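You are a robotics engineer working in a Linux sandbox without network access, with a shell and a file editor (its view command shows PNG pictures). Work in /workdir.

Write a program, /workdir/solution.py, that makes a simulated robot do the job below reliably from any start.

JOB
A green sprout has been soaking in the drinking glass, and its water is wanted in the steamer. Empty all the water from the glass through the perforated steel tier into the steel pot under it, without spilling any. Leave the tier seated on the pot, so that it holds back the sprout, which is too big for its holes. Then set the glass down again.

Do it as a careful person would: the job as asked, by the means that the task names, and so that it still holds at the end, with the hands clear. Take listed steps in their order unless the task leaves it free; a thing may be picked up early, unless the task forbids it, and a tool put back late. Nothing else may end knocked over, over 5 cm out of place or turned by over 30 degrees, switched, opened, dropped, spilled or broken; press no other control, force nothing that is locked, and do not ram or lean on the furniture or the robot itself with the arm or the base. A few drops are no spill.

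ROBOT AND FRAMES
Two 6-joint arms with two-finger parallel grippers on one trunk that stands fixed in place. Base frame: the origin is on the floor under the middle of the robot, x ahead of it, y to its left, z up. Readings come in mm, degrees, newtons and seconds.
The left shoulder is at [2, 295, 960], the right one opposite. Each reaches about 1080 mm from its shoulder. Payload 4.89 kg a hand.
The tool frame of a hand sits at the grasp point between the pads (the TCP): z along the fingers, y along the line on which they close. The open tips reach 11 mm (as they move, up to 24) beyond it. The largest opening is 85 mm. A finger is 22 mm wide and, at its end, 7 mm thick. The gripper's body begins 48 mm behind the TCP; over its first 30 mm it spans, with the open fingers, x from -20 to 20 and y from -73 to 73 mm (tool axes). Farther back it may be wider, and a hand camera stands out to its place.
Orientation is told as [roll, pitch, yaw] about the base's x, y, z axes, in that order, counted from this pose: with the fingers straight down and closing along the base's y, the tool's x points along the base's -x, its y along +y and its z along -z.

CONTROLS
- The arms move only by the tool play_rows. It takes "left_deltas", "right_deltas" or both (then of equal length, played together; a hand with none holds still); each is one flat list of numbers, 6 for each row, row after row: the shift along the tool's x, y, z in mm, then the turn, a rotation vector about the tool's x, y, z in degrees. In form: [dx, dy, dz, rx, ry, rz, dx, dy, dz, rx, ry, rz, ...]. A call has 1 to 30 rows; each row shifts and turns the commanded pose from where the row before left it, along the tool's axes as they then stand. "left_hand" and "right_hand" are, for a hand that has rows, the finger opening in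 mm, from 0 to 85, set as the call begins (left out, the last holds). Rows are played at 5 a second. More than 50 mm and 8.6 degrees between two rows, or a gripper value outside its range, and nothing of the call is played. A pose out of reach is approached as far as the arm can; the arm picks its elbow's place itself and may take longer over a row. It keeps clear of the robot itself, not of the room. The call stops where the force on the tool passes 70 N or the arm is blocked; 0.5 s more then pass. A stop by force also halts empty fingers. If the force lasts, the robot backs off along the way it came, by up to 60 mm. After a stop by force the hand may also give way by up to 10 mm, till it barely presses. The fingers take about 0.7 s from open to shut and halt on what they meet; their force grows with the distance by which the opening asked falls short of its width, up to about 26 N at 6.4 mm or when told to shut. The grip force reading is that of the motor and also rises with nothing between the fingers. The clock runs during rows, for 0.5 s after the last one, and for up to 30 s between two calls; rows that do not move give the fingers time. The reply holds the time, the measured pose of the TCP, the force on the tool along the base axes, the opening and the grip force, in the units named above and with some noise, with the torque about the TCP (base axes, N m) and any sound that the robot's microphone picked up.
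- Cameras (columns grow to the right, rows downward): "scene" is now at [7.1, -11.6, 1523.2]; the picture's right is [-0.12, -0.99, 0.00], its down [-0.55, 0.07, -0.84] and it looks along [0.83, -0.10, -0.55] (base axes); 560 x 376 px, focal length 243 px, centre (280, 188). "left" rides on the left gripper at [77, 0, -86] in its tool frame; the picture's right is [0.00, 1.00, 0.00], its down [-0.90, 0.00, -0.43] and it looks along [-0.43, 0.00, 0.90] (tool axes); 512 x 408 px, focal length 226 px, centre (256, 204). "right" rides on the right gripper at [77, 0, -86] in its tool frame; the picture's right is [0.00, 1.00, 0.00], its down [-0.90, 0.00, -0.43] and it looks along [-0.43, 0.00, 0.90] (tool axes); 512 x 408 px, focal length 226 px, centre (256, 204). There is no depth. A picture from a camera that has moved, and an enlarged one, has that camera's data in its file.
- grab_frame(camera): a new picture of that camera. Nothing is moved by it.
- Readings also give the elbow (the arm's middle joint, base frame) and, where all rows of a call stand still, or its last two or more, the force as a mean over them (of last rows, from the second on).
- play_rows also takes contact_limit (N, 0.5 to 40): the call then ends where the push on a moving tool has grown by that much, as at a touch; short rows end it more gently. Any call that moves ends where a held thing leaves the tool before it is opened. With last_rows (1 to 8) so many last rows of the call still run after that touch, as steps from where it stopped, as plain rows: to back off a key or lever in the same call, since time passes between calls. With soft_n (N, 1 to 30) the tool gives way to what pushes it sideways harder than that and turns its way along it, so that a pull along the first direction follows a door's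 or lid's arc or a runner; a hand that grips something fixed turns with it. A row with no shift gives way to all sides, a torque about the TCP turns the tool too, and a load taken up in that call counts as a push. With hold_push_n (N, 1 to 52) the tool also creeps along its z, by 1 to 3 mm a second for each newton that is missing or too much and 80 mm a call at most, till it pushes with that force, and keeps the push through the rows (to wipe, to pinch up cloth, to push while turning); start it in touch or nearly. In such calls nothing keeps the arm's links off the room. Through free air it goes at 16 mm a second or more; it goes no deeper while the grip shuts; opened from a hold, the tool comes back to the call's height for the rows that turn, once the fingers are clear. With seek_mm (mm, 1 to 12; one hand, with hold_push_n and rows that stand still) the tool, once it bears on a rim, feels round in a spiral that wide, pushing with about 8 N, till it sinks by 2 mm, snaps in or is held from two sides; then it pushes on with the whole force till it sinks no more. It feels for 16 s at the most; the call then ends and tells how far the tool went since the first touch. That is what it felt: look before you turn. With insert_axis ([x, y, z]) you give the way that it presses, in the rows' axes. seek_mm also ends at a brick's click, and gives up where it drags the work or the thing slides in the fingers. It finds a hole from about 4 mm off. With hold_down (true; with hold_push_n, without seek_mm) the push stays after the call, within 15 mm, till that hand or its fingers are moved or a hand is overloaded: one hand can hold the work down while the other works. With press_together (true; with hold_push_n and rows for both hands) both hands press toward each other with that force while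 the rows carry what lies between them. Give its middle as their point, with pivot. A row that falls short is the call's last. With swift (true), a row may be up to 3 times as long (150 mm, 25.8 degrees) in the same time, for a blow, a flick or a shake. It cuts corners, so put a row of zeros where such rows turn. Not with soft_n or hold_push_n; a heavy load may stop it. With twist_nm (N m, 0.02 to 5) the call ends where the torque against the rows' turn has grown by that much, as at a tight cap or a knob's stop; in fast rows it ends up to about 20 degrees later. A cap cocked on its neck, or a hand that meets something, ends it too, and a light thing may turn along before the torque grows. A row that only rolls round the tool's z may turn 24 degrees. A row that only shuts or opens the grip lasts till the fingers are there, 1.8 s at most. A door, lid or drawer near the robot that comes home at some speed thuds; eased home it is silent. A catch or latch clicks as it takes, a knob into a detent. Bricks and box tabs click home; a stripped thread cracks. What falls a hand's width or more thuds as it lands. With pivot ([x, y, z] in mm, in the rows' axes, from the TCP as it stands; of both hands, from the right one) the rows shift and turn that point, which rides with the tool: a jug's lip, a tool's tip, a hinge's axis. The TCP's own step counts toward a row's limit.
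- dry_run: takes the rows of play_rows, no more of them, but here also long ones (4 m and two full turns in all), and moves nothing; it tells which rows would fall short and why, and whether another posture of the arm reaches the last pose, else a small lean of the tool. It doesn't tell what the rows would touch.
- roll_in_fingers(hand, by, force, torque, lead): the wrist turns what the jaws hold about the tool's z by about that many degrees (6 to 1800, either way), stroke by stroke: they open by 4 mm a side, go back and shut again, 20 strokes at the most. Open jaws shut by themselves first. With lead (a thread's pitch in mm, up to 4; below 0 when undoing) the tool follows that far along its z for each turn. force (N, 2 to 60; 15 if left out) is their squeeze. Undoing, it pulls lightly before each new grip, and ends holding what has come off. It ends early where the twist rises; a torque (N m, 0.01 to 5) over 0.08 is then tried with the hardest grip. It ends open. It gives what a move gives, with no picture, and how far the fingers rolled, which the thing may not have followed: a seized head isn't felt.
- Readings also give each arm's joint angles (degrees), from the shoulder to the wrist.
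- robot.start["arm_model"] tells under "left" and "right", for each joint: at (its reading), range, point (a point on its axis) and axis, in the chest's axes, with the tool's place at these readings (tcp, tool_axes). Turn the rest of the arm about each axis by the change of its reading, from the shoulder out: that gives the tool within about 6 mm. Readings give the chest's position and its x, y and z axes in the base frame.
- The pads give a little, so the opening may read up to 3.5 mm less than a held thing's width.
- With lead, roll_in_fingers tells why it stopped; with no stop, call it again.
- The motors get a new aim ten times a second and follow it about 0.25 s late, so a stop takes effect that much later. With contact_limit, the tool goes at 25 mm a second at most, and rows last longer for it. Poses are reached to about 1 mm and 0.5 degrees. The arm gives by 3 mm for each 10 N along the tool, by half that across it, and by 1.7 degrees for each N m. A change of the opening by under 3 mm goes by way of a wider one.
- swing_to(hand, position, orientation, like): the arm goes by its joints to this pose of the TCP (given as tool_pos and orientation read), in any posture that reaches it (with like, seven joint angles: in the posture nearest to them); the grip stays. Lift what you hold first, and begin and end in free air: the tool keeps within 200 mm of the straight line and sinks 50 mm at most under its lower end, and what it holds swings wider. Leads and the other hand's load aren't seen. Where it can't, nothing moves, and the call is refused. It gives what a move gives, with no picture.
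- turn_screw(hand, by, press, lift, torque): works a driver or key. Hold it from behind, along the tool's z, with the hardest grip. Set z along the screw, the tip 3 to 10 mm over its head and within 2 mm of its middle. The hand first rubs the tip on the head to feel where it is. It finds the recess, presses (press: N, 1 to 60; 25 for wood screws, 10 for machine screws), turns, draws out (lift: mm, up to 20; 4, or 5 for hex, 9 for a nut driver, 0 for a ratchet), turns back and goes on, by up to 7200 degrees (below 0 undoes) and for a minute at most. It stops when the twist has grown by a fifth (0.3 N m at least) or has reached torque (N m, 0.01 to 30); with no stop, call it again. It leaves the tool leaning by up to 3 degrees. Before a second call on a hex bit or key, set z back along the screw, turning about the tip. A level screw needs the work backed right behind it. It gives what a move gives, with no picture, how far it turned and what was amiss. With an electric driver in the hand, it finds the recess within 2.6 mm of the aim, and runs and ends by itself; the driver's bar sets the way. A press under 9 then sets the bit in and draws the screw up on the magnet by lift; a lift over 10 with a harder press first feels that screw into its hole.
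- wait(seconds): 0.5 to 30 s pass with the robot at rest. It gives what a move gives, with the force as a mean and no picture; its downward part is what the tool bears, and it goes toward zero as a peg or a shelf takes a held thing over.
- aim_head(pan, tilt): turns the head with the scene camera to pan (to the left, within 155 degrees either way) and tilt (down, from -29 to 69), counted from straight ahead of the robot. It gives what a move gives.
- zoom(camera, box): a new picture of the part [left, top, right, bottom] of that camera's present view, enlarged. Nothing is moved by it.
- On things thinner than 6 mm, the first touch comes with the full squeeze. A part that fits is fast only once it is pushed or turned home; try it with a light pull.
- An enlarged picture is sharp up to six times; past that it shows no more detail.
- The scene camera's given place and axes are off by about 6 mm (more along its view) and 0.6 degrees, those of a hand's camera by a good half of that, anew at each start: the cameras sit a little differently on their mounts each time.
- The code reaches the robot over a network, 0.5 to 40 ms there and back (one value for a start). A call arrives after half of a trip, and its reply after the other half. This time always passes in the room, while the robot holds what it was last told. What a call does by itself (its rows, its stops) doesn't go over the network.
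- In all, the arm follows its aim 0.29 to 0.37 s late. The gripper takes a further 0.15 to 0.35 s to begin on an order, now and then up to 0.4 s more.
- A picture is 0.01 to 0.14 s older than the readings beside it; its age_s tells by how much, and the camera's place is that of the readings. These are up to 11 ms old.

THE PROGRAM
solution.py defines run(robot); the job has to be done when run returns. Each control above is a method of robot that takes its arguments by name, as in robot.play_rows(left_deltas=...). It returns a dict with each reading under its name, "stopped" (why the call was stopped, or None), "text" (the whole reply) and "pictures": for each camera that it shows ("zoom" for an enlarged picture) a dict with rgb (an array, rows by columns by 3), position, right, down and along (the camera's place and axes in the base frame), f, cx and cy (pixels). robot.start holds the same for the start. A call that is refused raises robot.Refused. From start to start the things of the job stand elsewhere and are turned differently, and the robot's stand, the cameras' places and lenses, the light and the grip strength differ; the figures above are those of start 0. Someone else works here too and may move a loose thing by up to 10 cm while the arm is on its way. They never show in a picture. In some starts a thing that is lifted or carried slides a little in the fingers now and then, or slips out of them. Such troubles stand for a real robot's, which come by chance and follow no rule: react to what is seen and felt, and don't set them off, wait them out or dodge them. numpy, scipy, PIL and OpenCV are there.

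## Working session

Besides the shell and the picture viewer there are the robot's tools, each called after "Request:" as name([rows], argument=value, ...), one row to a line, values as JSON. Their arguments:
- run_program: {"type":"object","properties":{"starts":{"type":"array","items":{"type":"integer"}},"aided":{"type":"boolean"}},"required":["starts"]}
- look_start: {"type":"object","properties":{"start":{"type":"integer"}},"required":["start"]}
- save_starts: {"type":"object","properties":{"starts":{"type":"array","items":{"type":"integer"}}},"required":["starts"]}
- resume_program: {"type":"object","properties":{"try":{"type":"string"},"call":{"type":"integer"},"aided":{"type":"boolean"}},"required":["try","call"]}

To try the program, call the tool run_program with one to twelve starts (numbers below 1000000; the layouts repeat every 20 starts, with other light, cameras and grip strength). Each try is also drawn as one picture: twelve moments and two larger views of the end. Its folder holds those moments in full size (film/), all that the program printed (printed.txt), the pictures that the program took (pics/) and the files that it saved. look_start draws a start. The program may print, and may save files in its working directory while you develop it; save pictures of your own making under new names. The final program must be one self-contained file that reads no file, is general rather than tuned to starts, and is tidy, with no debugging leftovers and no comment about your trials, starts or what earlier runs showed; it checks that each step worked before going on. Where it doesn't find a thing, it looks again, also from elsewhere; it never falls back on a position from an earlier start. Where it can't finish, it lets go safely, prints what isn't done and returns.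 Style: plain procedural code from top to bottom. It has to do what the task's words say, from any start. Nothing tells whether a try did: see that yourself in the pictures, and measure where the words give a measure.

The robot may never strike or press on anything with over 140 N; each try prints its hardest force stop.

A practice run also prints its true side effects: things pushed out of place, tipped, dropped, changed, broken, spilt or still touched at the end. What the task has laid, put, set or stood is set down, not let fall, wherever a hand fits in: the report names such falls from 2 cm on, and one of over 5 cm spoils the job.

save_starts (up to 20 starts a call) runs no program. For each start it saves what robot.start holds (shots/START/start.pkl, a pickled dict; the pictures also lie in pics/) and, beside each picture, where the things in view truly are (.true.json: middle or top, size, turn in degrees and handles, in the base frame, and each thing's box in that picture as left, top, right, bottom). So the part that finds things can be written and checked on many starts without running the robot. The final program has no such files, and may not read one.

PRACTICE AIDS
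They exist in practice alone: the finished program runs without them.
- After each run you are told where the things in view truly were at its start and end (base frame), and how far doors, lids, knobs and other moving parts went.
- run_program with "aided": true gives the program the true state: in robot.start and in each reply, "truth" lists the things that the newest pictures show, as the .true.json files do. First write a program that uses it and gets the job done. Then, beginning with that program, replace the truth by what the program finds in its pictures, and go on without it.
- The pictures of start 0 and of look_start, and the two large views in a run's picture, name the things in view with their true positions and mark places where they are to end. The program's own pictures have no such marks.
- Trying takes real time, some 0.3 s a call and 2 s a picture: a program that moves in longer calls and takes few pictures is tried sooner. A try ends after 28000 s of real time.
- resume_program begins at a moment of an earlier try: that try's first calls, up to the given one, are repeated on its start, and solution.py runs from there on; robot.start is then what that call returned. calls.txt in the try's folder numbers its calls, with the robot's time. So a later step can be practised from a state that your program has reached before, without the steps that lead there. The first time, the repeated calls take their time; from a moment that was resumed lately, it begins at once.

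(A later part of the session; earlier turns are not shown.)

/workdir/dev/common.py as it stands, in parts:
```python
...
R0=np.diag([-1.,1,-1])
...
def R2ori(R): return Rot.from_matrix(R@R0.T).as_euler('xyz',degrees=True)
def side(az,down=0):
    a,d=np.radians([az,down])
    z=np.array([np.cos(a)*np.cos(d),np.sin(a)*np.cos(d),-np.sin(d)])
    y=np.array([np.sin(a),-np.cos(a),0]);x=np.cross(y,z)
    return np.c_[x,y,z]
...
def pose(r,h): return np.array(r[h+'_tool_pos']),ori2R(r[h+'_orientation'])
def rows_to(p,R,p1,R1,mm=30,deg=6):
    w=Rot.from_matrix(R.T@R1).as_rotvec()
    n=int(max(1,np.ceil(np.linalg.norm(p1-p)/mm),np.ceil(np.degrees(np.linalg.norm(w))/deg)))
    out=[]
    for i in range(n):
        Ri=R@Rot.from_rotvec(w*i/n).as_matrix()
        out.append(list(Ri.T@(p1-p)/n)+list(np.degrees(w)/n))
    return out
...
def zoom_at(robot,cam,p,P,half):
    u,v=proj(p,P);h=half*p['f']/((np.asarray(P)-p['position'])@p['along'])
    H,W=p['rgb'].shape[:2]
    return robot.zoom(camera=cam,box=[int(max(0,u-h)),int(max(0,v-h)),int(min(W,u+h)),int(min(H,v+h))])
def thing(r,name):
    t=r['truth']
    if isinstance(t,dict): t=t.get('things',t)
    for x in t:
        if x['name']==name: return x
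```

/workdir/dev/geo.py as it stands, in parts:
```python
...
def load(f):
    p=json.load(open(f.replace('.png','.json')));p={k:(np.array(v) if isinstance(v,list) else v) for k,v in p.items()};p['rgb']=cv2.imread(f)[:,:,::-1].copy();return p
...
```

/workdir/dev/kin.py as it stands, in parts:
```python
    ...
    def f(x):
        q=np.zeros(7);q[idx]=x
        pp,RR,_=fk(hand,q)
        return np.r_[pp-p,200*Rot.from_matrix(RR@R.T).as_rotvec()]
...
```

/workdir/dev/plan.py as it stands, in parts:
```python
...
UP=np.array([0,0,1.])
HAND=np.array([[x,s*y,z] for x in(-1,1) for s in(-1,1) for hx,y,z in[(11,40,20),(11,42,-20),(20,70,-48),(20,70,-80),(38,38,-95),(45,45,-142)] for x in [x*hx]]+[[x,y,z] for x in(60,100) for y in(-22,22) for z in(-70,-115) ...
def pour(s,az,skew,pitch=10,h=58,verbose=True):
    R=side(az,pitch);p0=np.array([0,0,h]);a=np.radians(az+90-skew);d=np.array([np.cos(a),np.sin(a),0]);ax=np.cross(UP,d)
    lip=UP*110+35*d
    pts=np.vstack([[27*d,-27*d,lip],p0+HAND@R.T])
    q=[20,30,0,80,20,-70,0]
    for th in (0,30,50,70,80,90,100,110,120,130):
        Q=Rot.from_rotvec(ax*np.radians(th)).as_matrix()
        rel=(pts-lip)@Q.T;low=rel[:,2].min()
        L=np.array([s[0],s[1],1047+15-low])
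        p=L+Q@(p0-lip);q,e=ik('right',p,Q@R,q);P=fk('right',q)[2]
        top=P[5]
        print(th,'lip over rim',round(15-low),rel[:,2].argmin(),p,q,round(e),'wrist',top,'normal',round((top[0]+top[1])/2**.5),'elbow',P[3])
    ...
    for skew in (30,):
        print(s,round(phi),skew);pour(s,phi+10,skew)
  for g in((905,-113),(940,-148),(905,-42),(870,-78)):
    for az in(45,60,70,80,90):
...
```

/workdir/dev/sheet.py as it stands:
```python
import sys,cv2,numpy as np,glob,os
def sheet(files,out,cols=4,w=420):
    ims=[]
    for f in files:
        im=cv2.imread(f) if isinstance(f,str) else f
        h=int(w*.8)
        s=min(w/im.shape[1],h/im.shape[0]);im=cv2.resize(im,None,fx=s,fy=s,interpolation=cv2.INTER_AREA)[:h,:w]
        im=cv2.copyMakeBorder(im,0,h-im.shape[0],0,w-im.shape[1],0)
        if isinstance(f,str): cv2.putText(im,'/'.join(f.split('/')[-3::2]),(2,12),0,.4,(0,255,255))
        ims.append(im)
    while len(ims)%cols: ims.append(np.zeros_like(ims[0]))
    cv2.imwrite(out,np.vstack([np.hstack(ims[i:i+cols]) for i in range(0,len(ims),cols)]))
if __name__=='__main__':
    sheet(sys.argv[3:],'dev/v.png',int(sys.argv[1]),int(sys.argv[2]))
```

```bash
cd /workdir; python3 - <<'E'
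s=open('dev/plan.py').read()
s=s.replace("[[x,s*y,z] for x in(-1,1) for s in(-1,1) for hx,y,z in[(11,40,20),(11,42,-20),(20,70,-48),(20,70,-80),(38,38,-95),(45,45,-142)] for x in [x*hx]]","[[t*hx,s*y,z] for t in(-1,1) for s in(-1,1) for hx,y,z in[(11,40,20),(11,42,-20),(20,70,-48),(20,70,-80),(32,32,-95),(32,32,-142)]]")
s=s[:s.index("  for g in((905")]
s=s.replace("pour(s,phi+10,skew)","pour(s,phi+10,skew,pitch=4)").replace("(30,)","(35,)").replace("(0,30,50,70,80,90,100,110,120,130)","(0,50,70,85,100,115,130)")
open('dev/plan.py','w').write(s)
E
python3 dev/plan.py
cat > dev/clear.py <<'E'
import json,numpy as np
out=np.array([(11,0),(11,50),(-10,51),(-25,54),(-35,64),(-48,73),(-80,73),(-100,55),(-142,45),(-200,48),(-300,48)])
for i in range(20):
    t={x['name']:x for x in json.load(open(f'shots/{i}/pics/000_scene.true.json'))['things']}
    g=np.array(t['glass']['centre'][:2]);s=np.array(t['steamer pot']['centre'][:2]);yaw=np.radians(t['steamer pot']['yaw'])
    row=[]
    for az in range(10,81,10):
        a=np.radians(az);f=np.array([np.cos(a),np.sin(a)]);l=np.array([-f[1],f[0]])
        P=np.array([g+(z-b)*f+y*l for z,y in out for b in range(0,150,10)])-s
        Q=np.abs(P@np.array([[np.cos(yaw),-np.sin(yaw)],[np.sin(yaw),np.cos(yaw)]]))
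        c=min(np.linalg.norm(P,axis=1).min()-103,np.linalg.norm(np.maximum(Q-[144,42],0),axis=1).min())
        row.append('%4.0f'%c)
    print(i,'%3.0f %4.0f'%(np.linalg.norm(g-s),np.degrees(np.arctan2(*(s-g)[::-1]))),' '.join(row))
E
python3 dev/clear.py
```

```text
(750, 2) 31 35
0 lip over rim 125 0 [ 754.  -33. 1120.] [ 10.  25.   0.  82.  12. -59.  -2.] 0 wrist [ 581. -191. 1237.] normal 276 elbow [ 233. -382. 1347.]
50 lip over rim 80 0 [ 757.  -60. 1120.] [ 14.  30.   0.  60. -29. -78. -53.] 0 wrist [ 617. -146. 1324.] normal 333 elbow [ 266. -362. 1327.]
70 lip over rim 45 3 [ 757.  -58. 1107.] [ 18.  34.   0.  54. -36. -92. -67.] 0 wrist [ 617.  -94. 1326.] normal 370 elbow [ 285. -338. 1311.]
85 lip over rim 29 3 [ 756.  -53. 1107.] [  22.   38.    0.   47.  -41. -104.  -77.] 0 wrist [ 614.  -47. 1327.] normal 401 elbow [ 301. -313. 1294.]
100 lip over rim 17 15 [ 755.  -43. 1108.] [  26.   43.    0.   39.  -45. -116.  -86.] 0 wrist [ 609.    3. 1320.] normal 432 elbow [ 317. -284. 1270.]
115 lip over rim 15 2 [ 754.  -30. 1116.] [  30.   49.    0.   30.  -49. -128.  -96.] 0 wrist [ 602.   52. 1313.] normal 463 elbow [ 334. -252. 1238.]
130 lip over rim 15 2 [ 752.  -15. 1122.] [  34.   56.    0.   20.  -51. -138. -108.] 0 wrist [ 593.   97. 1298.] normal 488 elbow [ 348. -219. 1200.]
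(577, 167) 49 35
0 lip over rim 125 0 [ 591.  135. 1120.] [ 26.  21.   0.  87.  13. -58.  -3.] 0 wrist [ 473.  -68. 1237.] normal 286 elbow [ 194. -346. 1357.]
50 lip over rim 80 0 [ 602.  110. 1120.] [ 30.  26.   0.  66. -27. -77. -53.] 0 wrist [ 494.  -14. 1324.] normal 339 elbow [ 219. -320. 1342.]
70 lip over rim 45 3 [ 601.  111. 1107.] [ 35.  30.   0.  60. -34. -92. -67.] 0 wrist [ 479.   35. 1326.] normal 364 elbow [ 230. -293. 1328.]
85 lip over rim 29 3 [ 599.  117. 1107.] [  39.   34.    0.   55.  -38. -104.  -77.] 0 wrist [ 462.   79. 1327.] normal 383 elbow [ 238. -266. 1314.]
100 lip over rim 17 15 [ 595.  126. 1108.] [  43.   38.    0.   48.  -41. -116.  -86.] 0 wrist [ 442.  126. 1320.] normal 401 elbow [ 245. -235. 1295.]
115 lip over rim 15 2 [ 590.  137. 1116.] [  47.   43.    0.   41.  -44. -128.  -96.] 0 wrist [ 421.  171. 1313.] normal 419 elbow [ 251. -202. 1271.]
130 lip over rim 15 2 [ 584.  151. 1122.] [  51.   48.    0.   34.  -44. -139. -108.] 0 wrist [ 399.  211. 1298.] normal 432 elbow [ 253. -170. 1244.]
(796, 102) 35 35
0 lip over rim 125 0 [ 802.   68. 1120.] [ 17.  38.   0.  61.   4. -62.  -2.] 0 wrist [ 640. -102. 1237.] normal 381 elbow [ 307. -337. 1296.]
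50 lip over rim 80 0 [ 807.   41. 1120.] [ 20.  48.   0.  30. -41. -80. -51.] 0 wrist [ 672.  -53. 1324.] normal 438 elbow [ 356. -304. 1242.]
70 lip over rim 45 3 [ 807.   42. 1107.] [ 24.  58.   0.  10. -56. -94. -66.] 0 wrist [ 669.   -1. 1326.] normal 472 elbow [ 388. -266. 1182.]
85 lip over rim 29 3 [ 806.   48. 1107.] [  27.   64.    0.   -0.  -60. -104.  -77.] 10 wrist [ 652.   34. 1319.] normal 485 elbow [ 396. -239. 1147.]
100 lip over rim 17 15 [ 804.   58. 1108.] [  30.   65.    0.   -0.  -58. -114.  -88.] 21 wrist [ 632.   69. 1306.] normal 496 elbow [ 389. -220. 1140.]
115 lip over rim 15 2 [ 802.   70. 1116.] [  33.   66.    0.   -0.  -53. -124. -102.] 32 wrist [ 610.  102. 1293.] normal 503 elbow [ 380. -201. 1133.]
130 lip over rim 15 2 [ 799.   85. 1122.] [  36.   67.    0.   -0.  -46. -133. -118.] 39 wrist [ 590.  132. 1276.] normal 511 elbow [ 372. -183. 1124.]
0 242  142    5   30   49   61   71   83   88   90
1 269  122   73   87   97  108  115  117  121  126
2 343  146   33   62   88  108  122  132  143  149
3 317  138   29   66  100  128  147  159  163  166
4 209  144  -25   -2    0    0    0    7   10   14
5 382  140  118  154  183  200  210  221  228  230
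6 282  136   34   66   94  104  115  127  129  132
7 206  136   -8    0   19   32   44   52   54   57
8 222  134    8   26   39   49   61   68   70   73
9 294  140   50   79  101  114  123  135  140  143
10 283  132   50   86  100  110  121  129  131  134
11 369  136  124  157  179  192  202  214  216  219
12 286  134   17   40   55   65   75   89   94   95
13 316  135   83  110  129  140  150  162  163  166
14 242  131   32   50   62   72   84   89   91   95
15 289  120   95  108  118  122  128  135  141  147
16 277  141   32   60   82   95  105  117  123  125
17 235  123   39   52   62   74   81   82   86   91
18 354  144   44   75  101  122  137  146  158  160
19 209  136   -7   12   25   35   46   55   56   60
```

```bash
cd /workdir; cat dev/common.py > solution.py; cat >> solution.py <<'E'
import time
UP=np.array([0,0,1.])
LOG=[];NOW={}
def note(tag):
    r=NOW;g=thing(r,'glass');s=thing(r,'lower steamer tier');sp=thing(r,'sprout')
    p,R=pose(r,'right')
    extra=[l for l in r['text'].split('\n') if not l.startswith(('left_','right_','chest','head','clock','right joints','left joints'))]
    print(tag,r['clock'],r['right_tool_pos'],'Fz',r['right_force'][2],'op',r['right_opening'],r['right_grasp_force'],'| g',g and (g['centre'],g['tilt'],np.round((g['centre']-p)@R).tolist()),'s',s and (s['centre'],s['yaw']),sp['centre'] if sp else '',extra or '')
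def play(robot,poses,h='right',**k):
    p,R=pose(NOW,h);rows=[]
    for p1,R1 in poses:
        rows+=rows_to(p,R,p1,R1,48,8.3);p,R=p1,R1
    for i in range(0,len(rows),30):
        NOW.update(robot.play_rows(**{h+'_deltas':[float(x) for row in rows[i:i+30] for x in row]},**k))
        if NOW['stopped']: print('STOP',NOW['stopped']);return False
    return True
def line(p,R,p1,R1,mm=30,deg=6):
    w=Rot.from_matrix(R.T@R1).as_rotvec()
    n=int(max(1,np.ceil(1.5*max(np.linalg.norm(p1-p)/mm,np.degrees(np.linalg.norm(w))/deg))))
    return [(p+(p1-p)*s,R@Rot.from_rotvec(w*s).as_matrix()) for s in (1-np.cos(np.pi*np.arange(1,n+1)/n))/2]
def mv(robot,p1,R1,mm=40,deg=7,h='right',**k):
    return play(robot,line(*pose(NOW,h),np.array(p1,float),R1,mm,deg),h,**k)
def snap(robot,tag,cam,at=None,half=None):
    if at is None: t=robot.grab_frame(camera=cam);p=t['pictures'][cam];NOW[cam+'_pic']=p
    else: t=zoom_at(robot,cam,NOW[cam+'_pic'],at,half);p=t['pictures']['zoom']
    NOW['truth']=t['truth']
    LOG.append((tag,cam if at is None else cam+'zoom',p,t['truth'],{k:v for k,v in NOW.items() if k.startswith('right_') and k!='right_pic'}))
    note(tag+'/'+cam)
def where(): 
    g=thing(NOW,'glass');s=thing(NOW,'lower steamer tier')
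    if g: NOW['g']=np.array(g['centre'])-[0,0,55]
    if s: NOW['s']=np.array(s['centre'])+[0,0,28];NOW['yaw']=s['yaw']
    return NOW['g'],NOW['s'],NOW['yaw']
OUT=np.array([(11,0),(11,50),(-10,51),(-25,54),(-35,64),(-48,73),(-80,73),(-100,55),(-142,45),(-200,48),(-300,48)])
def pick_az(g,s,yaw):
    best=[]
    yaw=np.radians(yaw)
    for az in range(20,71,5):
        a=np.radians(az);f=np.array([np.cos(a),np.sin(a)]);l=np.array([-f[1],f[0]])
        P=np.array([g[:2]+(z-b)*f+y*l for z,y in OUT for b in range(0,150,10)])-s[:2]
        Q=np.abs(P@np.array([[np.cos(yaw),-np.sin(yaw)],[np.sin(yaw),np.cos(yaw)]]))
        c=min(np.linalg.norm(P,axis=1).min()-103,np.linalg.norm(np.maximum(Q-[144,42],0),axis=1).min())
        best.append((min(c,45)-.1*abs(az-40),az,c))
    print('az',max(best))
    return max(best)[1]
HAND=np.array([[t*hx,s*y,z] for t in(-1,1) for s in(-1,1) for hx,y,z in[(11,40,20),(11,42,-20),(20,68,-48),(20,68,-80),(32,32,-95),(32,32,-142)]]+[[x,y,z] for x in(62,96) for y in(-18,18) for z in(-72,-108)])
def run(robot):
    t0=time.time()
    try: job(robot)
    finally: pickle.dump(LOG,open('log.pkl','wb'));print('real',time.time()-t0)
def job(robot):
    NOW.update(robot.start);note('start');where()
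    LOG.append(('start','scene',robot.start['pictures']['scene'],robot.start['truth'],{}))
    NOW['scene_pic']=robot.start['pictures']['scene']
    mv(robot,[320,340,1290],R0,h='left')
    mv(robot,[400,-400,1280],R0)
    g,s,yaw=where()
    snap(robot,'stow','scene');snap(robot,'stow','scene',(g*.7+s*1.3)/2,260)
    g,s,yaw=where()
    R=side(35,20);p=(g+s)/2-np.array([np.cos(.61),np.sin(.61),0])*340;p[2]=g[2]+290
    NOW.update(robot.swing_to(hand='right',position=[560,-380,1220],orientation=list(R2ori(side(20,20))),like=[-17,-7,0,98,-23,-56,-14]));note('swing')
    mv(robot,p,R)
    snap(robot,'survey','right')
    for k in range(4):
        g,s,yaw=where();az=pick_az(g,s,yaw);R=side(az,4)
        mv(robot,g+UP*200-R[:,2]*220,side(az,15));snap(robot,'near','right')
        if np.linalg.norm(where()[0]-g)>10: continue
        mv(robot,g+UP*58-R[:,2]*190,R);note('low')
        mv(robot,g+UP*58-R[:,2]*90,R,mm=25);snap(robot,'pre','right')
        g2,s2,_=where()
        if np.linalg.norm(g2-g)<10 and np.linalg.norm(s2-s)<10: break
        mv(robot,g+UP*58-R[:,2]*190,R);mv(robot,g+UP*200-R[:,2]*220,R)
    mv(robot,g+UP*58,R,mm=15);snap(robot,'at','right')
    play(robot,[pose(NOW,'right')]*2,right_hand=0);snap(robot,'shut','right')
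    p0,_=pose(NOW,'right');foot=where()[0]
    mv(robot,p0+UP*20,R,mm=8);snap(robot,'lift','right')
    mv(robot,p0+UP*165,R,mm=20);snap(robot,'high','right');snap(robot,'high','scene',where()[1]-UP*40,170)
    _,rim,_=where()
    paz=np.degrees(np.arctan2(rim[1]+420,rim[0]-60))+5
    Z=Rot.from_rotvec(UP*np.radians(paz-az)).as_matrix()
    a=np.radians(paz+90-20);d=np.array([np.cos(a),np.sin(a),0]);ax=np.cross(UP,d)
    lip=UP*110+d*35;tcp=Z@(p0-foot);Rp=Z@R
    pts=np.vstack([[d*28,-d*28,lip],tcp+HAND@Rp.T])
    def at(th):
        Q=Rot.from_rotvec(ax*np.radians(th)).as_matrix()
        low=((pts-lip)@Q.T)[:,2].min()
        L=rim+d*np.interp(th,[0,55,90],[25,20,-5])+UP*(np.interp(th,[0,30],[28,16])-low)
        return L+Q@(tcp-lip),Q@Rp
    mv(robot,*at(0),mm=20,deg=4);snap(robot,'over','right');snap(robot,'over','scene',rim-UP*40,170)
    p,Rr=pose(NOW,'right');rows=[]
    for p1,R1 in [at(th) for th in range(10,131,10)]: rows+=rows_to(p,Rr,p1,R1,999,999);p,Rr=p1,R1
    dr=robot.dry_run(right_deltas=[float(x) for r in rows for x in r]);print({k:v for k,v in dr.items() if k not in('truth','text')})
    play(robot,[at(th) for th in (2,6,11,16,21,26,31,35,38,40)]);note('t40')
    play(robot,[at(th) for th in list(np.arange(42,100,2.5))+[103,108,114,120,126,130]]);note('t130')
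    NOW.update(robot.wait(seconds=3));snap(robot,'poured','right');snap(robot,'poured','scene',rim-UP*10,150)
    play(robot,[at(th) for th in range(125,-1,-5)]);snap(robot,'up','right')
    mv(robot,p0+UP*165,R,mm=30);note('back')
    mv(robot,p0+UP*15,R,mm=25);snap(robot,'low','right')
    play(robot,[(p0-UP*10,R)],contact_limit=3);note('down')
    play(robot,[pose(NOW,'right')]*2,right_hand=85);snap(robot,'open','right')
    mv(robot,p0-R[:,2]*110,R,mm=20);snap(robot,'released','right')
    mv(robot,p0-R[:,2]*190+UP*170,R)
    p=(foot+rim)/2-np.array([np.cos(.61),np.sin(.61),0])*170;p[2]=foot[2]+310
    mv(robot,p,side(35,30));snap(robot,'end','right');snap(robot,'end','right',rim-UP*30,130)
    snap(robot,'end','scene',(foot*.7+rim*1.3)/2,260)
E
```

```text
(no output)
```

Request:
run_program(starts=[0,4,15,5], aided=true)

```text
start 0: the program ran to its end; ended at 64 s after 45 calls; force stops 0; side effects: none; picture: runs/006_start0/film.png
truly, at the start (base frame, mm): glass middle [940.0, -148.0, 965.0], turned -135.0 degrees; steamer pot middle [750.0, 2.0, 955.0], turned -155.0 degrees; lower steamer tier middle [750.0, 2.0, 1019.0], turned -155.0 degrees
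truly, at the end (base frame, mm): glass middle [939.0, -146.0, 965.0], turned -135.0 degrees; steamer pot middle [750.0, 2.0, 955.0], turned -155.0 degrees; lower steamer tier middle [750.0, 2.0, 1019.0], turned -155.0 degrees; sprout middle [744.0, 44.0, 1008.0], turned 146.0 degrees; left fryer dial middle [1098.0, -170.0, 1138.0], turned to 0.0 degrees (shut 0.0, open 210.0)
truly, parts that move: left fryer dial turns from 0 (shut) to 210 (open) degrees: 0 at the start, 0 to 0 on the way, 0 at the end; left fryer drawer slides from 0 (shut) to 210 (open) mm: 0 at the start, 0 to 0 on the way, 0 at the end; pan drawer slides from 0 (shut) to 390 (open) mm: 0 at the start, 0 to 0 on the way, 0 at the end; baking drawer slides from 0 (shut) to 390 (open) mm: 0 at the start, 0 to 0 on the way, 0 at the end; right fryer drawer slides from 0 (shut) to 210 (open) mm: 0 at the start, 0 to 0 on the way, 0 at the end; right fryer dial turns from 0 (shut) to 210 (open) degrees: 0 at the start, 0 to 0 on the way, 0 at the end; twin fryer wall switch turns from -9 (shut) to 9 (open) degrees: 9 at the start, 9 to 9 on the way, 9 at the end; red cooker switch turns from -9 (shut) to 9 (open) degrees: 9 at the start, 9 to 9 on the way, 9 at the end
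n reach': '', 'pictures': {}}
t40 31.9 [759.6, -36.5, 1124.8] Fz -3.3 op 62.7 26.2 | g ([761.0, -37.0, 1123.0], 40, [-2.0, -0.0, 1.0]) s ([750.0, 2.0, 1019.0], -155.0)  
t130 38.6 [753.6, -20.1, 1123.2] Fz -2.4 op 62.7 25.9 | g ([756.0, -22.0, 1124.0], 130, [-2.0, -0.0, 2.0]) s ([750.0, 2.0, 1019.0], -155.0)  ['heard: thud']
poured/right 42.1 [753.7, -20.1, 1123.3] Fz -2.2 op 62.7 25.2 | g ([756.0, -22.0, 1124.0], 130, [-2.0, -0.0, 2.0]) s ([750.0, 2.0, 1019.0], -155.0)  
poured/scene 42.1 [753.7, -20.1, 1123.3] Fz -2.2 op 62.7 25.2 | g ([756.0, -22.0, 1124.0], 130, [-2.0, -0.0, 2.0]) s ([750.0, 2.0, 1019.0], -155.0) [744.0, 44.0, 1008.0] 
up/right 48.0 [752.0, -7.8, 1132.3] Fz -1.7 op 62.7 25.7 | g ([753.0, -7.0, 1130.0], 0, [-2.0, -0.0, 1.0]) s ([750.0, 2.0, 1019.0], -155.0) [744.0, 44.0, 1008.0] 
back 51.0 [938.9, -147.8, 1132.8] Fz -1.7 op 62.7 24.8 | g ([940.0, -147.0, 1130.0], 0, [-3.0, 0.0, 2.0]) s ([750.0, 2.0, 1019.0], -155.0) [744.0, 44.0, 1008.0] 
low/right 53.7 [937.3, -147.2, 983.0] Fz -2.1 op 62.7 25.5 | g ([939.0, -146.0, 981.0], 1, [-2.0, 0.0, 2.0]) s ([750.0, 2.0, 1019.0], -155.0) [744.0, 44.0, 1008.0] 
STOP stopped in row 1 (right hand): the force on the tool changed by as much as was asked; the commanded pose now lies on the row's line, as far along as the tool got
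down 55.4 [937.6, -147.1, 967.6] Fz -2.0 op 62.7 25.4 | g ([939.0, -146.0, 965.0], 0, [-2.0, 0.0, 2.0]) s ([750.0, 2.0, 1019.0], -155.0) [744.0, 44.0, 1008.0] ["stopped in row 1 (right hand): the force on the tool changed by as much as was asked; the commanded pose now lies on the row's line, as far along as the tool got"]
open/right 57.0 [937.8, -147.0, 968.6] Fz -0.4 op 84.9 0.1 | g ([939.0, -146.0, 965.0], 0, [-3.0, 0.0, 2.0]) s ([750.0, 2.0, 1019.0], -155.0) [744.0, 44.0, 1008.0] 
released/right 59.5 [855.6, -219.7, 974.1] Fz -0.3 op 84.9 0.1 | g ([939.0, -146.0, 965.0], 0, [-2.0, -2.0, 112.0]) s ([750.0, 2.0, 1019.0], -155.0) [744.0, 44.0, 1008.0] 
end/right 63.6 [705.1, -171.8, 1217.8] Fz 0.0 op 84.7 0.2 | g ([939.0, -146.0, 965.0], 0, [-116.0, 110.0, 306.0]) s ([750.0, 2.0, 1019.0], -155.0) [744.0, 44.0, 1008.0] 
end/right 63.6 [705.1, -171.8, 1217.8] Fz 0.0 op 84.7 0.2 | g ([939.0, -146.0, 965.0], 0, [-116.0, 110.0, 306.0]) s ([750.0, 2.0, 1019.0], -155.0) [744.0, 44.0, 1008.0] 
end/scene 63.6 [705.1, -171.8, 1217.8] Fz 0.0 op 84.7 0.2 | g ([939.0, -146.0, 965.0], 0, [-116.0, 110.0, 306.0]) s ([750.0, 2.0, 1019.0], -155.0) [744.0, 44.0, 1008.0] 
real 341.2512993812561

start 4: the program ran to its end; ended at 64 s after 45 calls; force stops 0; side effects: none; picture: runs/006_start4/film.png
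truly, at the start (base frame, mm): glass middle [905.0, -113.0, 965.0], turned -135.0 degrees; steamer pot middle [737.0, 11.0, 955.0], turned -50.0 degrees; lower steamer tier middle [737.0, 11.0, 1019.0], turned -50.0 degrees
truly, at the end (base frame, mm): glass middle [905.0, -113.0, 965.0], turned -135.0 degrees; steamer pot middle [737.0, 11.0, 955.0], turned -50.0 degrees; lower steamer tier middle [737.0, 11.0, 1019.0], turned -50.0 degrees; sprout middle [711.0, 67.0, 1010.0], turned -147.0 degrees; left fryer dial middle [1063.0, -135.0, 1138.0], turned to 0.0 degrees (shut 0.0, open 210.0)
truly, parts that move: left fryer dial turns from 0 (shut) to 210 (open) degrees: 0 at the start, 0 to 0 on the way, 0 at the end; left fryer drawer slides from 0 (shut) to 210 (open) mm: 0 at the start, 0 to 0 on the way, 0 at the end; baking drawer slides from 0 (shut) to 390 (open) mm: 0 at the start, 0 to 0 on the way, 0 at the end; pan drawer slides from 0 (shut) to 390 (open) mm: 0 at the start, 0 to 0 on the way, 0 at the end; right fryer dial turns from 0 (shut) to 210 (open) degrees: 0 at the start, 0 to 0 on the way, 0 at the end; right fryer drawer slides from 0 (shut) to 210 (open) mm: 0 at the start, 0 to 0 on the way, 0 at the end; twin fryer wall switch turns from -9 (shut) to 9 (open) degrees: 9 at the start, 9 to 9 on the way, 9 at the end; red cooker switch turns from -9 (shut) to 9 (open) degrees: 9 at the start, 9 to 9 on the way, 9 at the end
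019.0], -50.0)  
t130 39.4 [743.4, -10.8, 1123.0] Fz -1.6 op 64.0 42.2 | g ([744.0, -13.0, 1125.0], 130, [-3.0, 0.0, 0.0]) s ([737.0, 11.0, 1019.0], -50.0)  ['heard: thud']
poured/right 42.9 [743.3, -10.9, 1123.2] Fz -1.9 op 64.0 41.6 | g ([744.0, -13.0, 1125.0], 130, [-3.0, -0.0, 0.0]) s ([737.0, 11.0, 1019.0], -50.0)  
poured/scene 42.9 [743.3, -10.9, 1123.2] Fz -1.9 op 64.0 41.6 | g ([744.0, -13.0, 1125.0], 130, [-3.0, -0.0, 0.0]) s ([737.0, 11.0, 1019.0], -50.0) [711.0, 67.0, 1010.0] 
up/right 48.8 [739.4, 2.6, 1132.8] Fz -2.0 op 64.0 42.3 | g ([739.0, 2.0, 1129.0], 0, [-4.0, 0.0, -0.0]) s ([737.0, 11.0, 1019.0], -50.0) [711.0, 67.0, 1010.0] 
back 51.5 [898.8, -107.0, 1134.0] Fz -1.9 op 64.0 42.6 | g ([899.0, -107.0, 1131.0], 0, [-3.0, 0.0, 0.0]) s ([737.0, 11.0, 1019.0], -50.0) [711.0, 67.0, 1010.0] ['right hand out of reach, approached as far as the arm can: row 10 (row 10: joint 3 at its end (1 is at the shoulder); short by 7.0 mm and 1.0 degrees)']
low/right 54.1 [903.2, -111.8, 983.0] Fz -1.8 op 64.0 41.9 | g ([903.0, -112.0, 979.0], 0, [-4.0, -0.0, 0.0]) s ([737.0, 11.0, 1019.0], -50.0) [711.0, 67.0, 1010.0] 
STOP stopped in row 1 (right hand): the force on the tool changed by as much as was asked; the commanded pose now lies on the row's line, as far along as the tool got
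down 55.6 [904.7, -112.7, 968.3] Fz -0.3 op 64.0 41.7 | g ([905.0, -113.0, 965.0], 0, [-3.0, 0.0, 0.0]) s ([737.0, 11.0, 1019.0], -50.0) [711.0, 67.0, 1010.0] ["stopped in row 1 (right hand): the force on the tool changed by as much as was asked; the commanded pose now lies on the row's line, as far along as the tool got"]
open/right 57.1 [904.7, -112.7, 968.4] Fz -1.1 op 84.7 0.0 | g ([905.0, -113.0, 965.0], 0, [-3.0, 0.0, 0.0]) s ([737.0, 11.0, 1019.0], -50.0) [711.0, 67.0, 1010.0] 
released/right 59.6 [867.0, -215.2, 975.8] Fz 0.3 op 84.7 0.0 | g ([905.0, -113.0, 965.0], 0, [-3.0, 1.0, 110.0]) s ([737.0, 11.0, 1019.0], -50.0) [711.0, 67.0, 1010.0] 
end/right 64.3 [682.0, -149.7, 1218.7] Fz -0.6 op 84.7 0.0 | g ([905.0, -113.0, 965.0], 0, [-119.0, 100.0, 302.0]) s ([737.0, 11.0, 1019.0], -50.0) [711.0, 67.0, 1010.0] 
end/right 64.3 [682.0, -149.7, 1218.7] Fz -0.6 op 84.7 0.0 | g ([905.0, -113.0, 965.0], 0, [-119.0, 100.0, 302.0]) s ([737.0, 11.0, 1019.0], -50.0) [711.0, 67.0, 1010.0] 
end/scene 64.3 [682.0, -149.7, 1218.7] Fz -0.6 op 84.7 0.0 | g ([905.0, -113.0, 965.0], 0, [-119.0, 100.0, 302.0]) s ([737.0, 11.0, 1019.0], -50.0) [711.0, 67.0, 1010.0] 
real 341.3389012813568

start 15: the program ran to its end; ended at 66 s after 45 calls; force stops 0; side effects: none; picture: runs/006_start15/film.png
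truly, at the start (base frame, mm): glass middle [940.0, -148.0, 965.0], turned -135.0 degrees; steamer pot middle [796.0, 102.0, 955.0], turned -17.0 degrees; lower steamer tier middle [796.0, 102.0, 1019.0], turned -17.0 degrees
truly, at the end (base frame, mm): glass middle [941.0, -146.0, 965.0], turned -140.0 degrees; steamer pot middle [796.0, 102.0, 955.0], turned -17.0 degrees; lower steamer tier middle [796.0, 102.0, 1019.0], turned -17.0 degrees; sprout middle [763.0, 166.0, 1009.0], turned -139.0 degrees; left fryer dial middle [1098.0, -170.0, 1138.0], turned to 0.0 degrees (shut 0.0, open 210.0)
truly, parts that move: left fryer dial turns from 0 (shut) to 210 (open) degrees: 0 at the start, 0 to 0 on the way, 0 at the end; left fryer drawer slides from 0 (shut) to 210 (open) mm: 0 at the start, 0 to 0 on the way, 0 at the end; pan drawer slides from 0 (shut) to 390 (open) mm: 0 at the start, 0 to 0 on the way, 0 at the end; baking drawer slides from 0 (shut) to 390 (open) mm: 0 at the start, 0 to 0 on the way, 0 at the end; right fryer drawer slides from 0 (shut) to 210 (open) mm: 0 at the start, 0 to 0 on the way, 0 at the end; right fryer dial turns from 0 (shut) to 210 (open) degrees: 0 at the start, 0 to 0 on the way, 0 at the end; twin fryer wall switch turns from -9 (shut) to 9 (open) degrees: 9 at the start, 9 to 9 on the way, 9 at the end; red cooker switch turns from -9 (shut) to 9 (open) degrees: 9 at the start, 9 to 9 on the way, 9 at the end
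reach': '', 'pictures': {}}
t40 33.4 [808.8, 64.1, 1125.8] Fz -3.6 op 61.3 28.3 | g ([808.0, 63.0, 1125.0], 38, [-1.0, -0.0, -1.0]) s ([796.0, 102.0, 1019.0], -17.0)  
t130 40.0 [803.5, 80.3, 1123.9] Fz -2.8 op 61.3 28.3 | g ([803.0, 79.0, 1125.0], 128, [-2.0, -0.0, -1.0]) s ([796.0, 102.0, 1019.0], -17.0)  
poured/right 43.5 [803.6, 80.2, 1123.5] Fz -1.0 op 61.3 28.3 | g ([803.0, 79.0, 1125.0], 128, [-2.0, 0.0, -1.0]) s ([796.0, 102.0, 1019.0], -17.0)  
poured/scene 43.5 [803.6, 80.2, 1123.5] Fz -1.0 op 61.3 28.3 | g ([803.0, 79.0, 1125.0], 128, [-2.0, 0.0, -1.0]) s ([796.0, 102.0, 1019.0], -17.0) [763.0, 166.0, 1009.0] 
up/right 49.4 [797.6, 92.1, 1133.6] Fz -1.9 op 61.3 27.9 | g ([797.0, 92.0, 1132.0], 5, [-2.0, -0.0, -0.0]) s ([796.0, 102.0, 1019.0], -17.0) [763.0, 166.0, 1009.0] 
back 52.9 [939.9, -147.1, 1131.8] Fz -2.5 op 60.5 32.9 | g ([938.0, -148.0, 1134.0], 5, [2.0, -1.0, -2.0]) s ([796.0, 102.0, 1019.0], -17.0) [763.0, 166.0, 1009.0] 
low/right 55.4 [938.1, -149.2, 983.6] Fz -1.8 op 60.5 33.5 | g ([937.0, -150.0, 986.0], 5, [2.0, -0.0, -2.0]) s ([796.0, 102.0, 1019.0], -17.0) [763.0, 166.0, 1009.0] 
STOP stopped in row 1 (right hand): the force on the tool changed by as much as was asked; the commanded pose now lies on the row's line, as far along as the tool got
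down 57.1 [939.5, -146.8, 964.7] Fz 0.9 op 60.5 33.3 | g ([938.0, -148.0, 967.0], 5, [2.0, -0.0, -2.0]) s ([796.0, 102.0, 1019.0], -17.0) [763.0, 166.0, 1009.0] ["stopped in row 1 (right hand): the force on the tool changed by as much as was asked; the commanded pose now lies on the row's line, as far along as the tool got"]
open/right 58.7 [939.8, -146.8, 963.7] Fz 0.7 op 84.8 0.1 | g ([941.0, -146.0, 965.0], 0, [1.0, 0.0, 1.0]) s ([796.0, 102.0, 1019.0], -17.0) [763.0, 166.0, 1009.0] 
released/right 61.2 [855.2, -220.6, 976.2] Fz 0.2 op 84.8 0.1 | g ([941.0, -146.0, 965.0], 0, [-3.0, -2.0, 114.0]) s ([796.0, 102.0, 1019.0], -17.0) [763.0, 166.0, 1009.0] 
end/right 65.6 [727.9, -119.4, 1219.6] Fz 1.2 op 84.8 0.0 | g ([941.0, -146.0, 965.0], 0, [-142.0, 144.0, 265.0]) s ([796.0, 102.0, 1019.0], -17.0) [763.0, 166.0, 1009.0] 
end/right 65.6 [727.9, -119.4, 1219.6] Fz 1.2 op 84.8 0.0 | g ([941.0, -146.0, 965.0], 0, [-142.0, 144.0, 265.0]) s ([796.0, 102.0, 1019.0], -17.0) [763.0, 166.0, 1009.0] 
end/scene 65.6 [727.9, -119.4, 1219.6] Fz 1.2 op 84.8 0.0 | g ([941.0, -146.0, 965.0], 0, [-142.0, 144.0, 265.0]) s ([796.0, 102.0, 1019.0], -17.0) [763.0, 166.0, 1009.0] 
real 341.5176725387573

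start 5: the program ran to its end; ended at 72 s after 45 calls; force stops 0; side effects: none; picture: runs/006_start5/film.png
truly, at the start (base frame, mm): glass middle [870.0, -78.0, 965.0], turned -135.0 degrees; steamer pot middle [577.0, 167.0, 955.0], turned 46.0 degrees; lower steamer tier middle [577.0, 167.0, 1019.0], turned 46.0 degrees
truly, at the end (base frame, mm): glass middle [870.0, -78.0, 965.0], turned -136.0 degrees; steamer pot middle [577.0, 167.0, 955.0], turned 46.0 degrees; lower steamer tier middle [577.0, 167.0, 1019.0], turned 46.0 degrees; sprout middle [566.0, 199.0, 1008.0], turned 168.0 degrees
truly, parts that move: left fryer dial turns from 0 (shut) to 210 (open) degrees: 0 at the start, 0 to 0 on the way, 0 at the end; left fryer drawer slides from 0 (shut) to 210 (open) mm: 0 at the start, 0 to 0 on the way, 0 at the end; pan drawer slides from 0 (shut) to 390 (open) mm: 0 at the start, 0 to 0 on the way, 0 at the end; baking drawer slides from 0 (shut) to 390 (open) mm: 0 at the start, 0 to 0 on the way, 0 at the end; right fryer drawer slides from 0 (shut) to 210 (open) mm: 0 at the start, 0 to 0 on the way, 0 at the end; right fryer dial turns from 0 (shut) to 210 (open) degrees: 0 at the start, 0 to 0 on the way, 0 at the end; twin fryer wall switch turns from -9 (shut) to 9 (open) degrees: 9 at the start, 9 to 9 on the way, 9 at the end; red cooker switch turns from -9 (shut) to 9 (open) degrees: 9 at the start, 9 to 9 on the way, 9 at the end
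582.0, 158.0, 1131.0], 0, [-1.0, 0.0, 0.0]) s ([577.0, 167.0, 1019.0], 46.0)  
{'stopped': None, 'every row is in reach': '', 'pictures': {}}
t40 37.7 [599.1, 133.9, 1123.8] Fz -3.4 op 62.5 34.4 | g ([600.0, 133.0, 1122.0], 40, [-2.0, -0.0, 0.0]) s ([577.0, 167.0, 1019.0], 46.0)  
t130 44.4 [589.4, 147.8, 1125.5] Fz -1.5 op 62.5 34.2 | g ([590.0, 147.0, 1127.0], 130, [-2.0, 0.0, 0.0]) s ([577.0, 167.0, 1019.0], 46.0)  ['heard: thud']
poured/right 47.9 [589.3, 147.6, 1125.0] Fz -1.9 op 62.5 34.3 | g ([590.0, 147.0, 1126.0], 130, [-1.0, 0.0, 0.0]) s ([577.0, 167.0, 1019.0], 46.0)  
poured/scene 47.9 [589.3, 147.6, 1125.0] Fz -1.9 op 62.5 34.3 | g ([590.0, 147.0, 1126.0], 130, [-1.0, 0.0, 0.0]) s ([577.0, 167.0, 1019.0], 46.0)  
up/right 53.9 [582.5, 158.9, 1131.1] Fz -2.1 op 62.5 34.0 | g ([583.0, 159.0, 1129.0], 0, [-2.0, 0.0, 1.0]) s ([577.0, 167.0, 1019.0], 46.0) [566.0, 199.0, 1008.0] 
back 58.5 [870.6, -78.0, 1130.7] Fz -1.0 op 62.5 34.5 | g ([871.0, -78.0, 1129.0], 0, [-2.0, 0.0, 0.0]) s ([577.0, 167.0, 1019.0], 46.0) [566.0, 199.0, 1008.0] 
low/right 61.0 [871.0, -77.7, 982.8] Fz -2.5 op 62.5 33.8 | g ([871.0, -78.0, 981.0], 0, [-2.0, 0.0, -0.0]) s ([577.0, 167.0, 1019.0], 46.0)  
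STOP stopped in row 1 (right hand): the force on the tool changed by as much as was asked; the commanded pose now lies on the row's line, as far along as the tool got
down 62.7 [870.0, -77.8, 967.0] Fz -0.2 op 62.0 34.4 | g ([870.0, -78.0, 965.0], 0, [-2.0, 0.0, -0.0]) s ([577.0, 167.0, 1019.0], 46.0)  ["stopped in row 1 (right hand): the force on the tool changed by as much as was asked; the commanded pose now lies on the row's line, as far along as the tool got"]
open/right 64.4 [870.0, -77.8, 967.0] Fz 0.7 op 85.2 0.0 | g ([870.0, -78.0, 965.0], 0, [-2.0, 0.0, -0.0]) s ([577.0, 167.0, 1019.0], 46.0)  
released/right 66.9 [787.4, -149.0, 974.9] Fz 0.7 op 85.2 0.1 | g ([870.0, -78.0, 965.0], 0, [-2.0, -1.0, 109.0]) s ([577.0, 167.0, 1019.0], 46.0)  
end/right 71.8 [584.0, -53.1, 1219.4] Fz -1.2 op 85.2 0.1 | g ([870.0, -78.0, 965.0], 0, [-109.0, 184.0, 318.0]) s ([577.0, 167.0, 1019.0], 46.0) [566.0, 199.0, 1008.0] 
end/right 71.8 [584.0, -53.1, 1219.4] Fz -1.2 op 85.2 0.1 | g ([870.0, -78.0, 965.0], 0, [-109.0, 184.0, 318.0]) s ([577.0, 167.0, 1019.0], 46.0) [566.0, 199.0, 1008.0] 
end/scene 71.8 [584.0, -53.1, 1219.4] Fz -1.2 op 85.2 0.1 | g ([870.0, -78.0, 965.0], 0, [-109.0, 184.0, 318.0]) s ([577.0, 167.0, 1019.0], 46.0) [566.0, 199.0, 1008.0] 
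real 362.84054493904114
```

```bash
cd /workdir; head -16 runs/006_start15/printed.txt | cut -c1-150; cat > dev/logs.py <<'E'
import pickle,sys,glob,cv2,numpy as np
sys.path.insert(0,'/workdir/dev')
from sheet import sheet
def get(d,tag,cam):
    return [l for l in pickle.load(open(d+'/log.pkl','rb')) if l[0]==tag and l[1]==cam]
if __name__=='__main__':
    ims=[]
    for spec in sys.argv[4:]:
        for d in sorted(glob.glob(sys.argv[3])):
            for l in get(d,*spec.split('/')):
                im=l[2]['rgb'][:,:,::-1].copy();cv2.putText(im,d.split('/')[-1]+' '+spec,(2,14),0,.5,(0,255,255));ims.append(im)
    sheet(ims,'dev/v.png',int(sys.argv[1]),int(sys.argv[2]))
E
python3 dev/logs.py 4 470 'runs/006*' end/rightzoom poured/scenezoom up/right pre/right
```

```text
start 0.0 [433.0, -193.4, 1251.1] Fz -0.1 op 85.2 0.0 | g ([940.0, -148.0, 965.0], 0, [-507.0, 45.0, 286.0]) s ([796.0, 102.0, 1019.0], -17.0)  
stow/scene 4.8 [399.5, -401.1, 1279.3] Fz -0.1 op 85.2 0.1 | g ([940.0, -148.0, 965.0], 0, [-540.0, 253.0, 315.0]) s ([796.0, 102.0, 1019.0], -17.0)  
stow/scene 4.8 [399.5, -401.1, 1279.3] Fz -0.1 op 85.2 0.1 | g ([940.0, -148.0, 965.0], 0, [-540.0, 253.0, 315.0]) s ([796.0, 102.0, 1019.0], -17.0)  
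swing 8.2 [560.0, -379.8, 1220.1] Fz -0.1 op 85.2 0.0 | g ([940.0, -148.0, 965.0], 0, [-91.0, -87.0, 497.0]) s ([796.0, 102.0, 1019.0], -17.0)  
survey/right 10.3 [590.8, -217.1, 1198.7] Fz -0.1 op 85.2 0.0 | g ([940.0, -148.0, 965.0], 0, [-107.0, 142.0, 387.0]) s ([796.0, 102.0, 1019.0], -17.0
az (45.0, 40, np.float64(122.4687480060197))
near/right 12.6 [771.3, -289.8, 1125.9] Fz 0.4 op 85.2 0.0 | g ([940.0, -148.0, 965.0], 0, [-98.0, 1.0, 255.0]) s ([796.0, 102.0, 1019.0], -17.0)  
low 14.5 [796.8, -268.9, 981.8] Fz 0.0 op 85.2 0.0 | g ([940.0, -148.0, 965.0], 0, [-4.0, 0.0, 188.0]) s ([796.0, 102.0, 1019.0], -17.0)  
pre/right 16.4 [870.7, -206.6, 974.5] Fz -0.5 op 85.2 0.1 | g ([940.0, -148.0, 965.0], 0, [-3.0, -1.0, 91.0]) s ([796.0, 102.0, 1019.0], -17.0)  
at/right 19.0 [939.3, -147.7, 967.7] Fz -0.8 op 85.2 0.1 | g ([940.0, -148.0, 965.0], 0, [-3.0, 1.0, 1.0]) s ([796.0, 102.0, 1019.0], -17.0)  
shut/right 21.4 [939.2, -147.9, 967.7] Fz 0.5 op 62.6 33.9 | g ([940.0, -147.0, 965.0], 0, [-3.0, -0.0, 1.0]) s ([796.0, 102.0, 1019.0], -17.0)  
lift/right 22.9 [939.3, -148.9, 987.9] Fz -3.0 op 62.6 33.7 | g ([940.0, -148.0, 985.0], 0, [-3.0, -0.0, 1.0]) s ([796.0, 102.0, 1019.0], -17.0)  
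high/right 25.7 [940.6, -147.6, 1132.9] Fz -3.4 op 62.6 33.5 | g ([941.0, -147.0, 1130.0], 0, [-3.0, -0.0, 1.0]) s ([796.0, 102.0, 1019.0], -17.0)  
high/scene 25.7 [940.6, -147.6, 1132.9] Fz -3.4 op 62.6 33.5 | g ([941.0, -147.0, 1130.0], 0, [-3.0, -0.0, 1.0]) s ([796.0, 102.0, 1019.0], -17.0)  
over/right 30.6 [798.8, 93.4, 1131.0] Fz -3.3 op 61.3 29.2 | g ([798.0, 93.0, 1129.0], 5, [-2.0, -0.0, -1.0]) s ([796.0, 102.0, 1019.0], -17.0)  
over/scene 30.6 [798.8, 93.4, 1131.0] Fz -3.3 op 61.3 29.2 | g ([798.0, 93.0, 1129.0], 5, [-2.0, -0.0, -1.0]) s ([796.0, 102.0, 1019.0], -17.0)  
```

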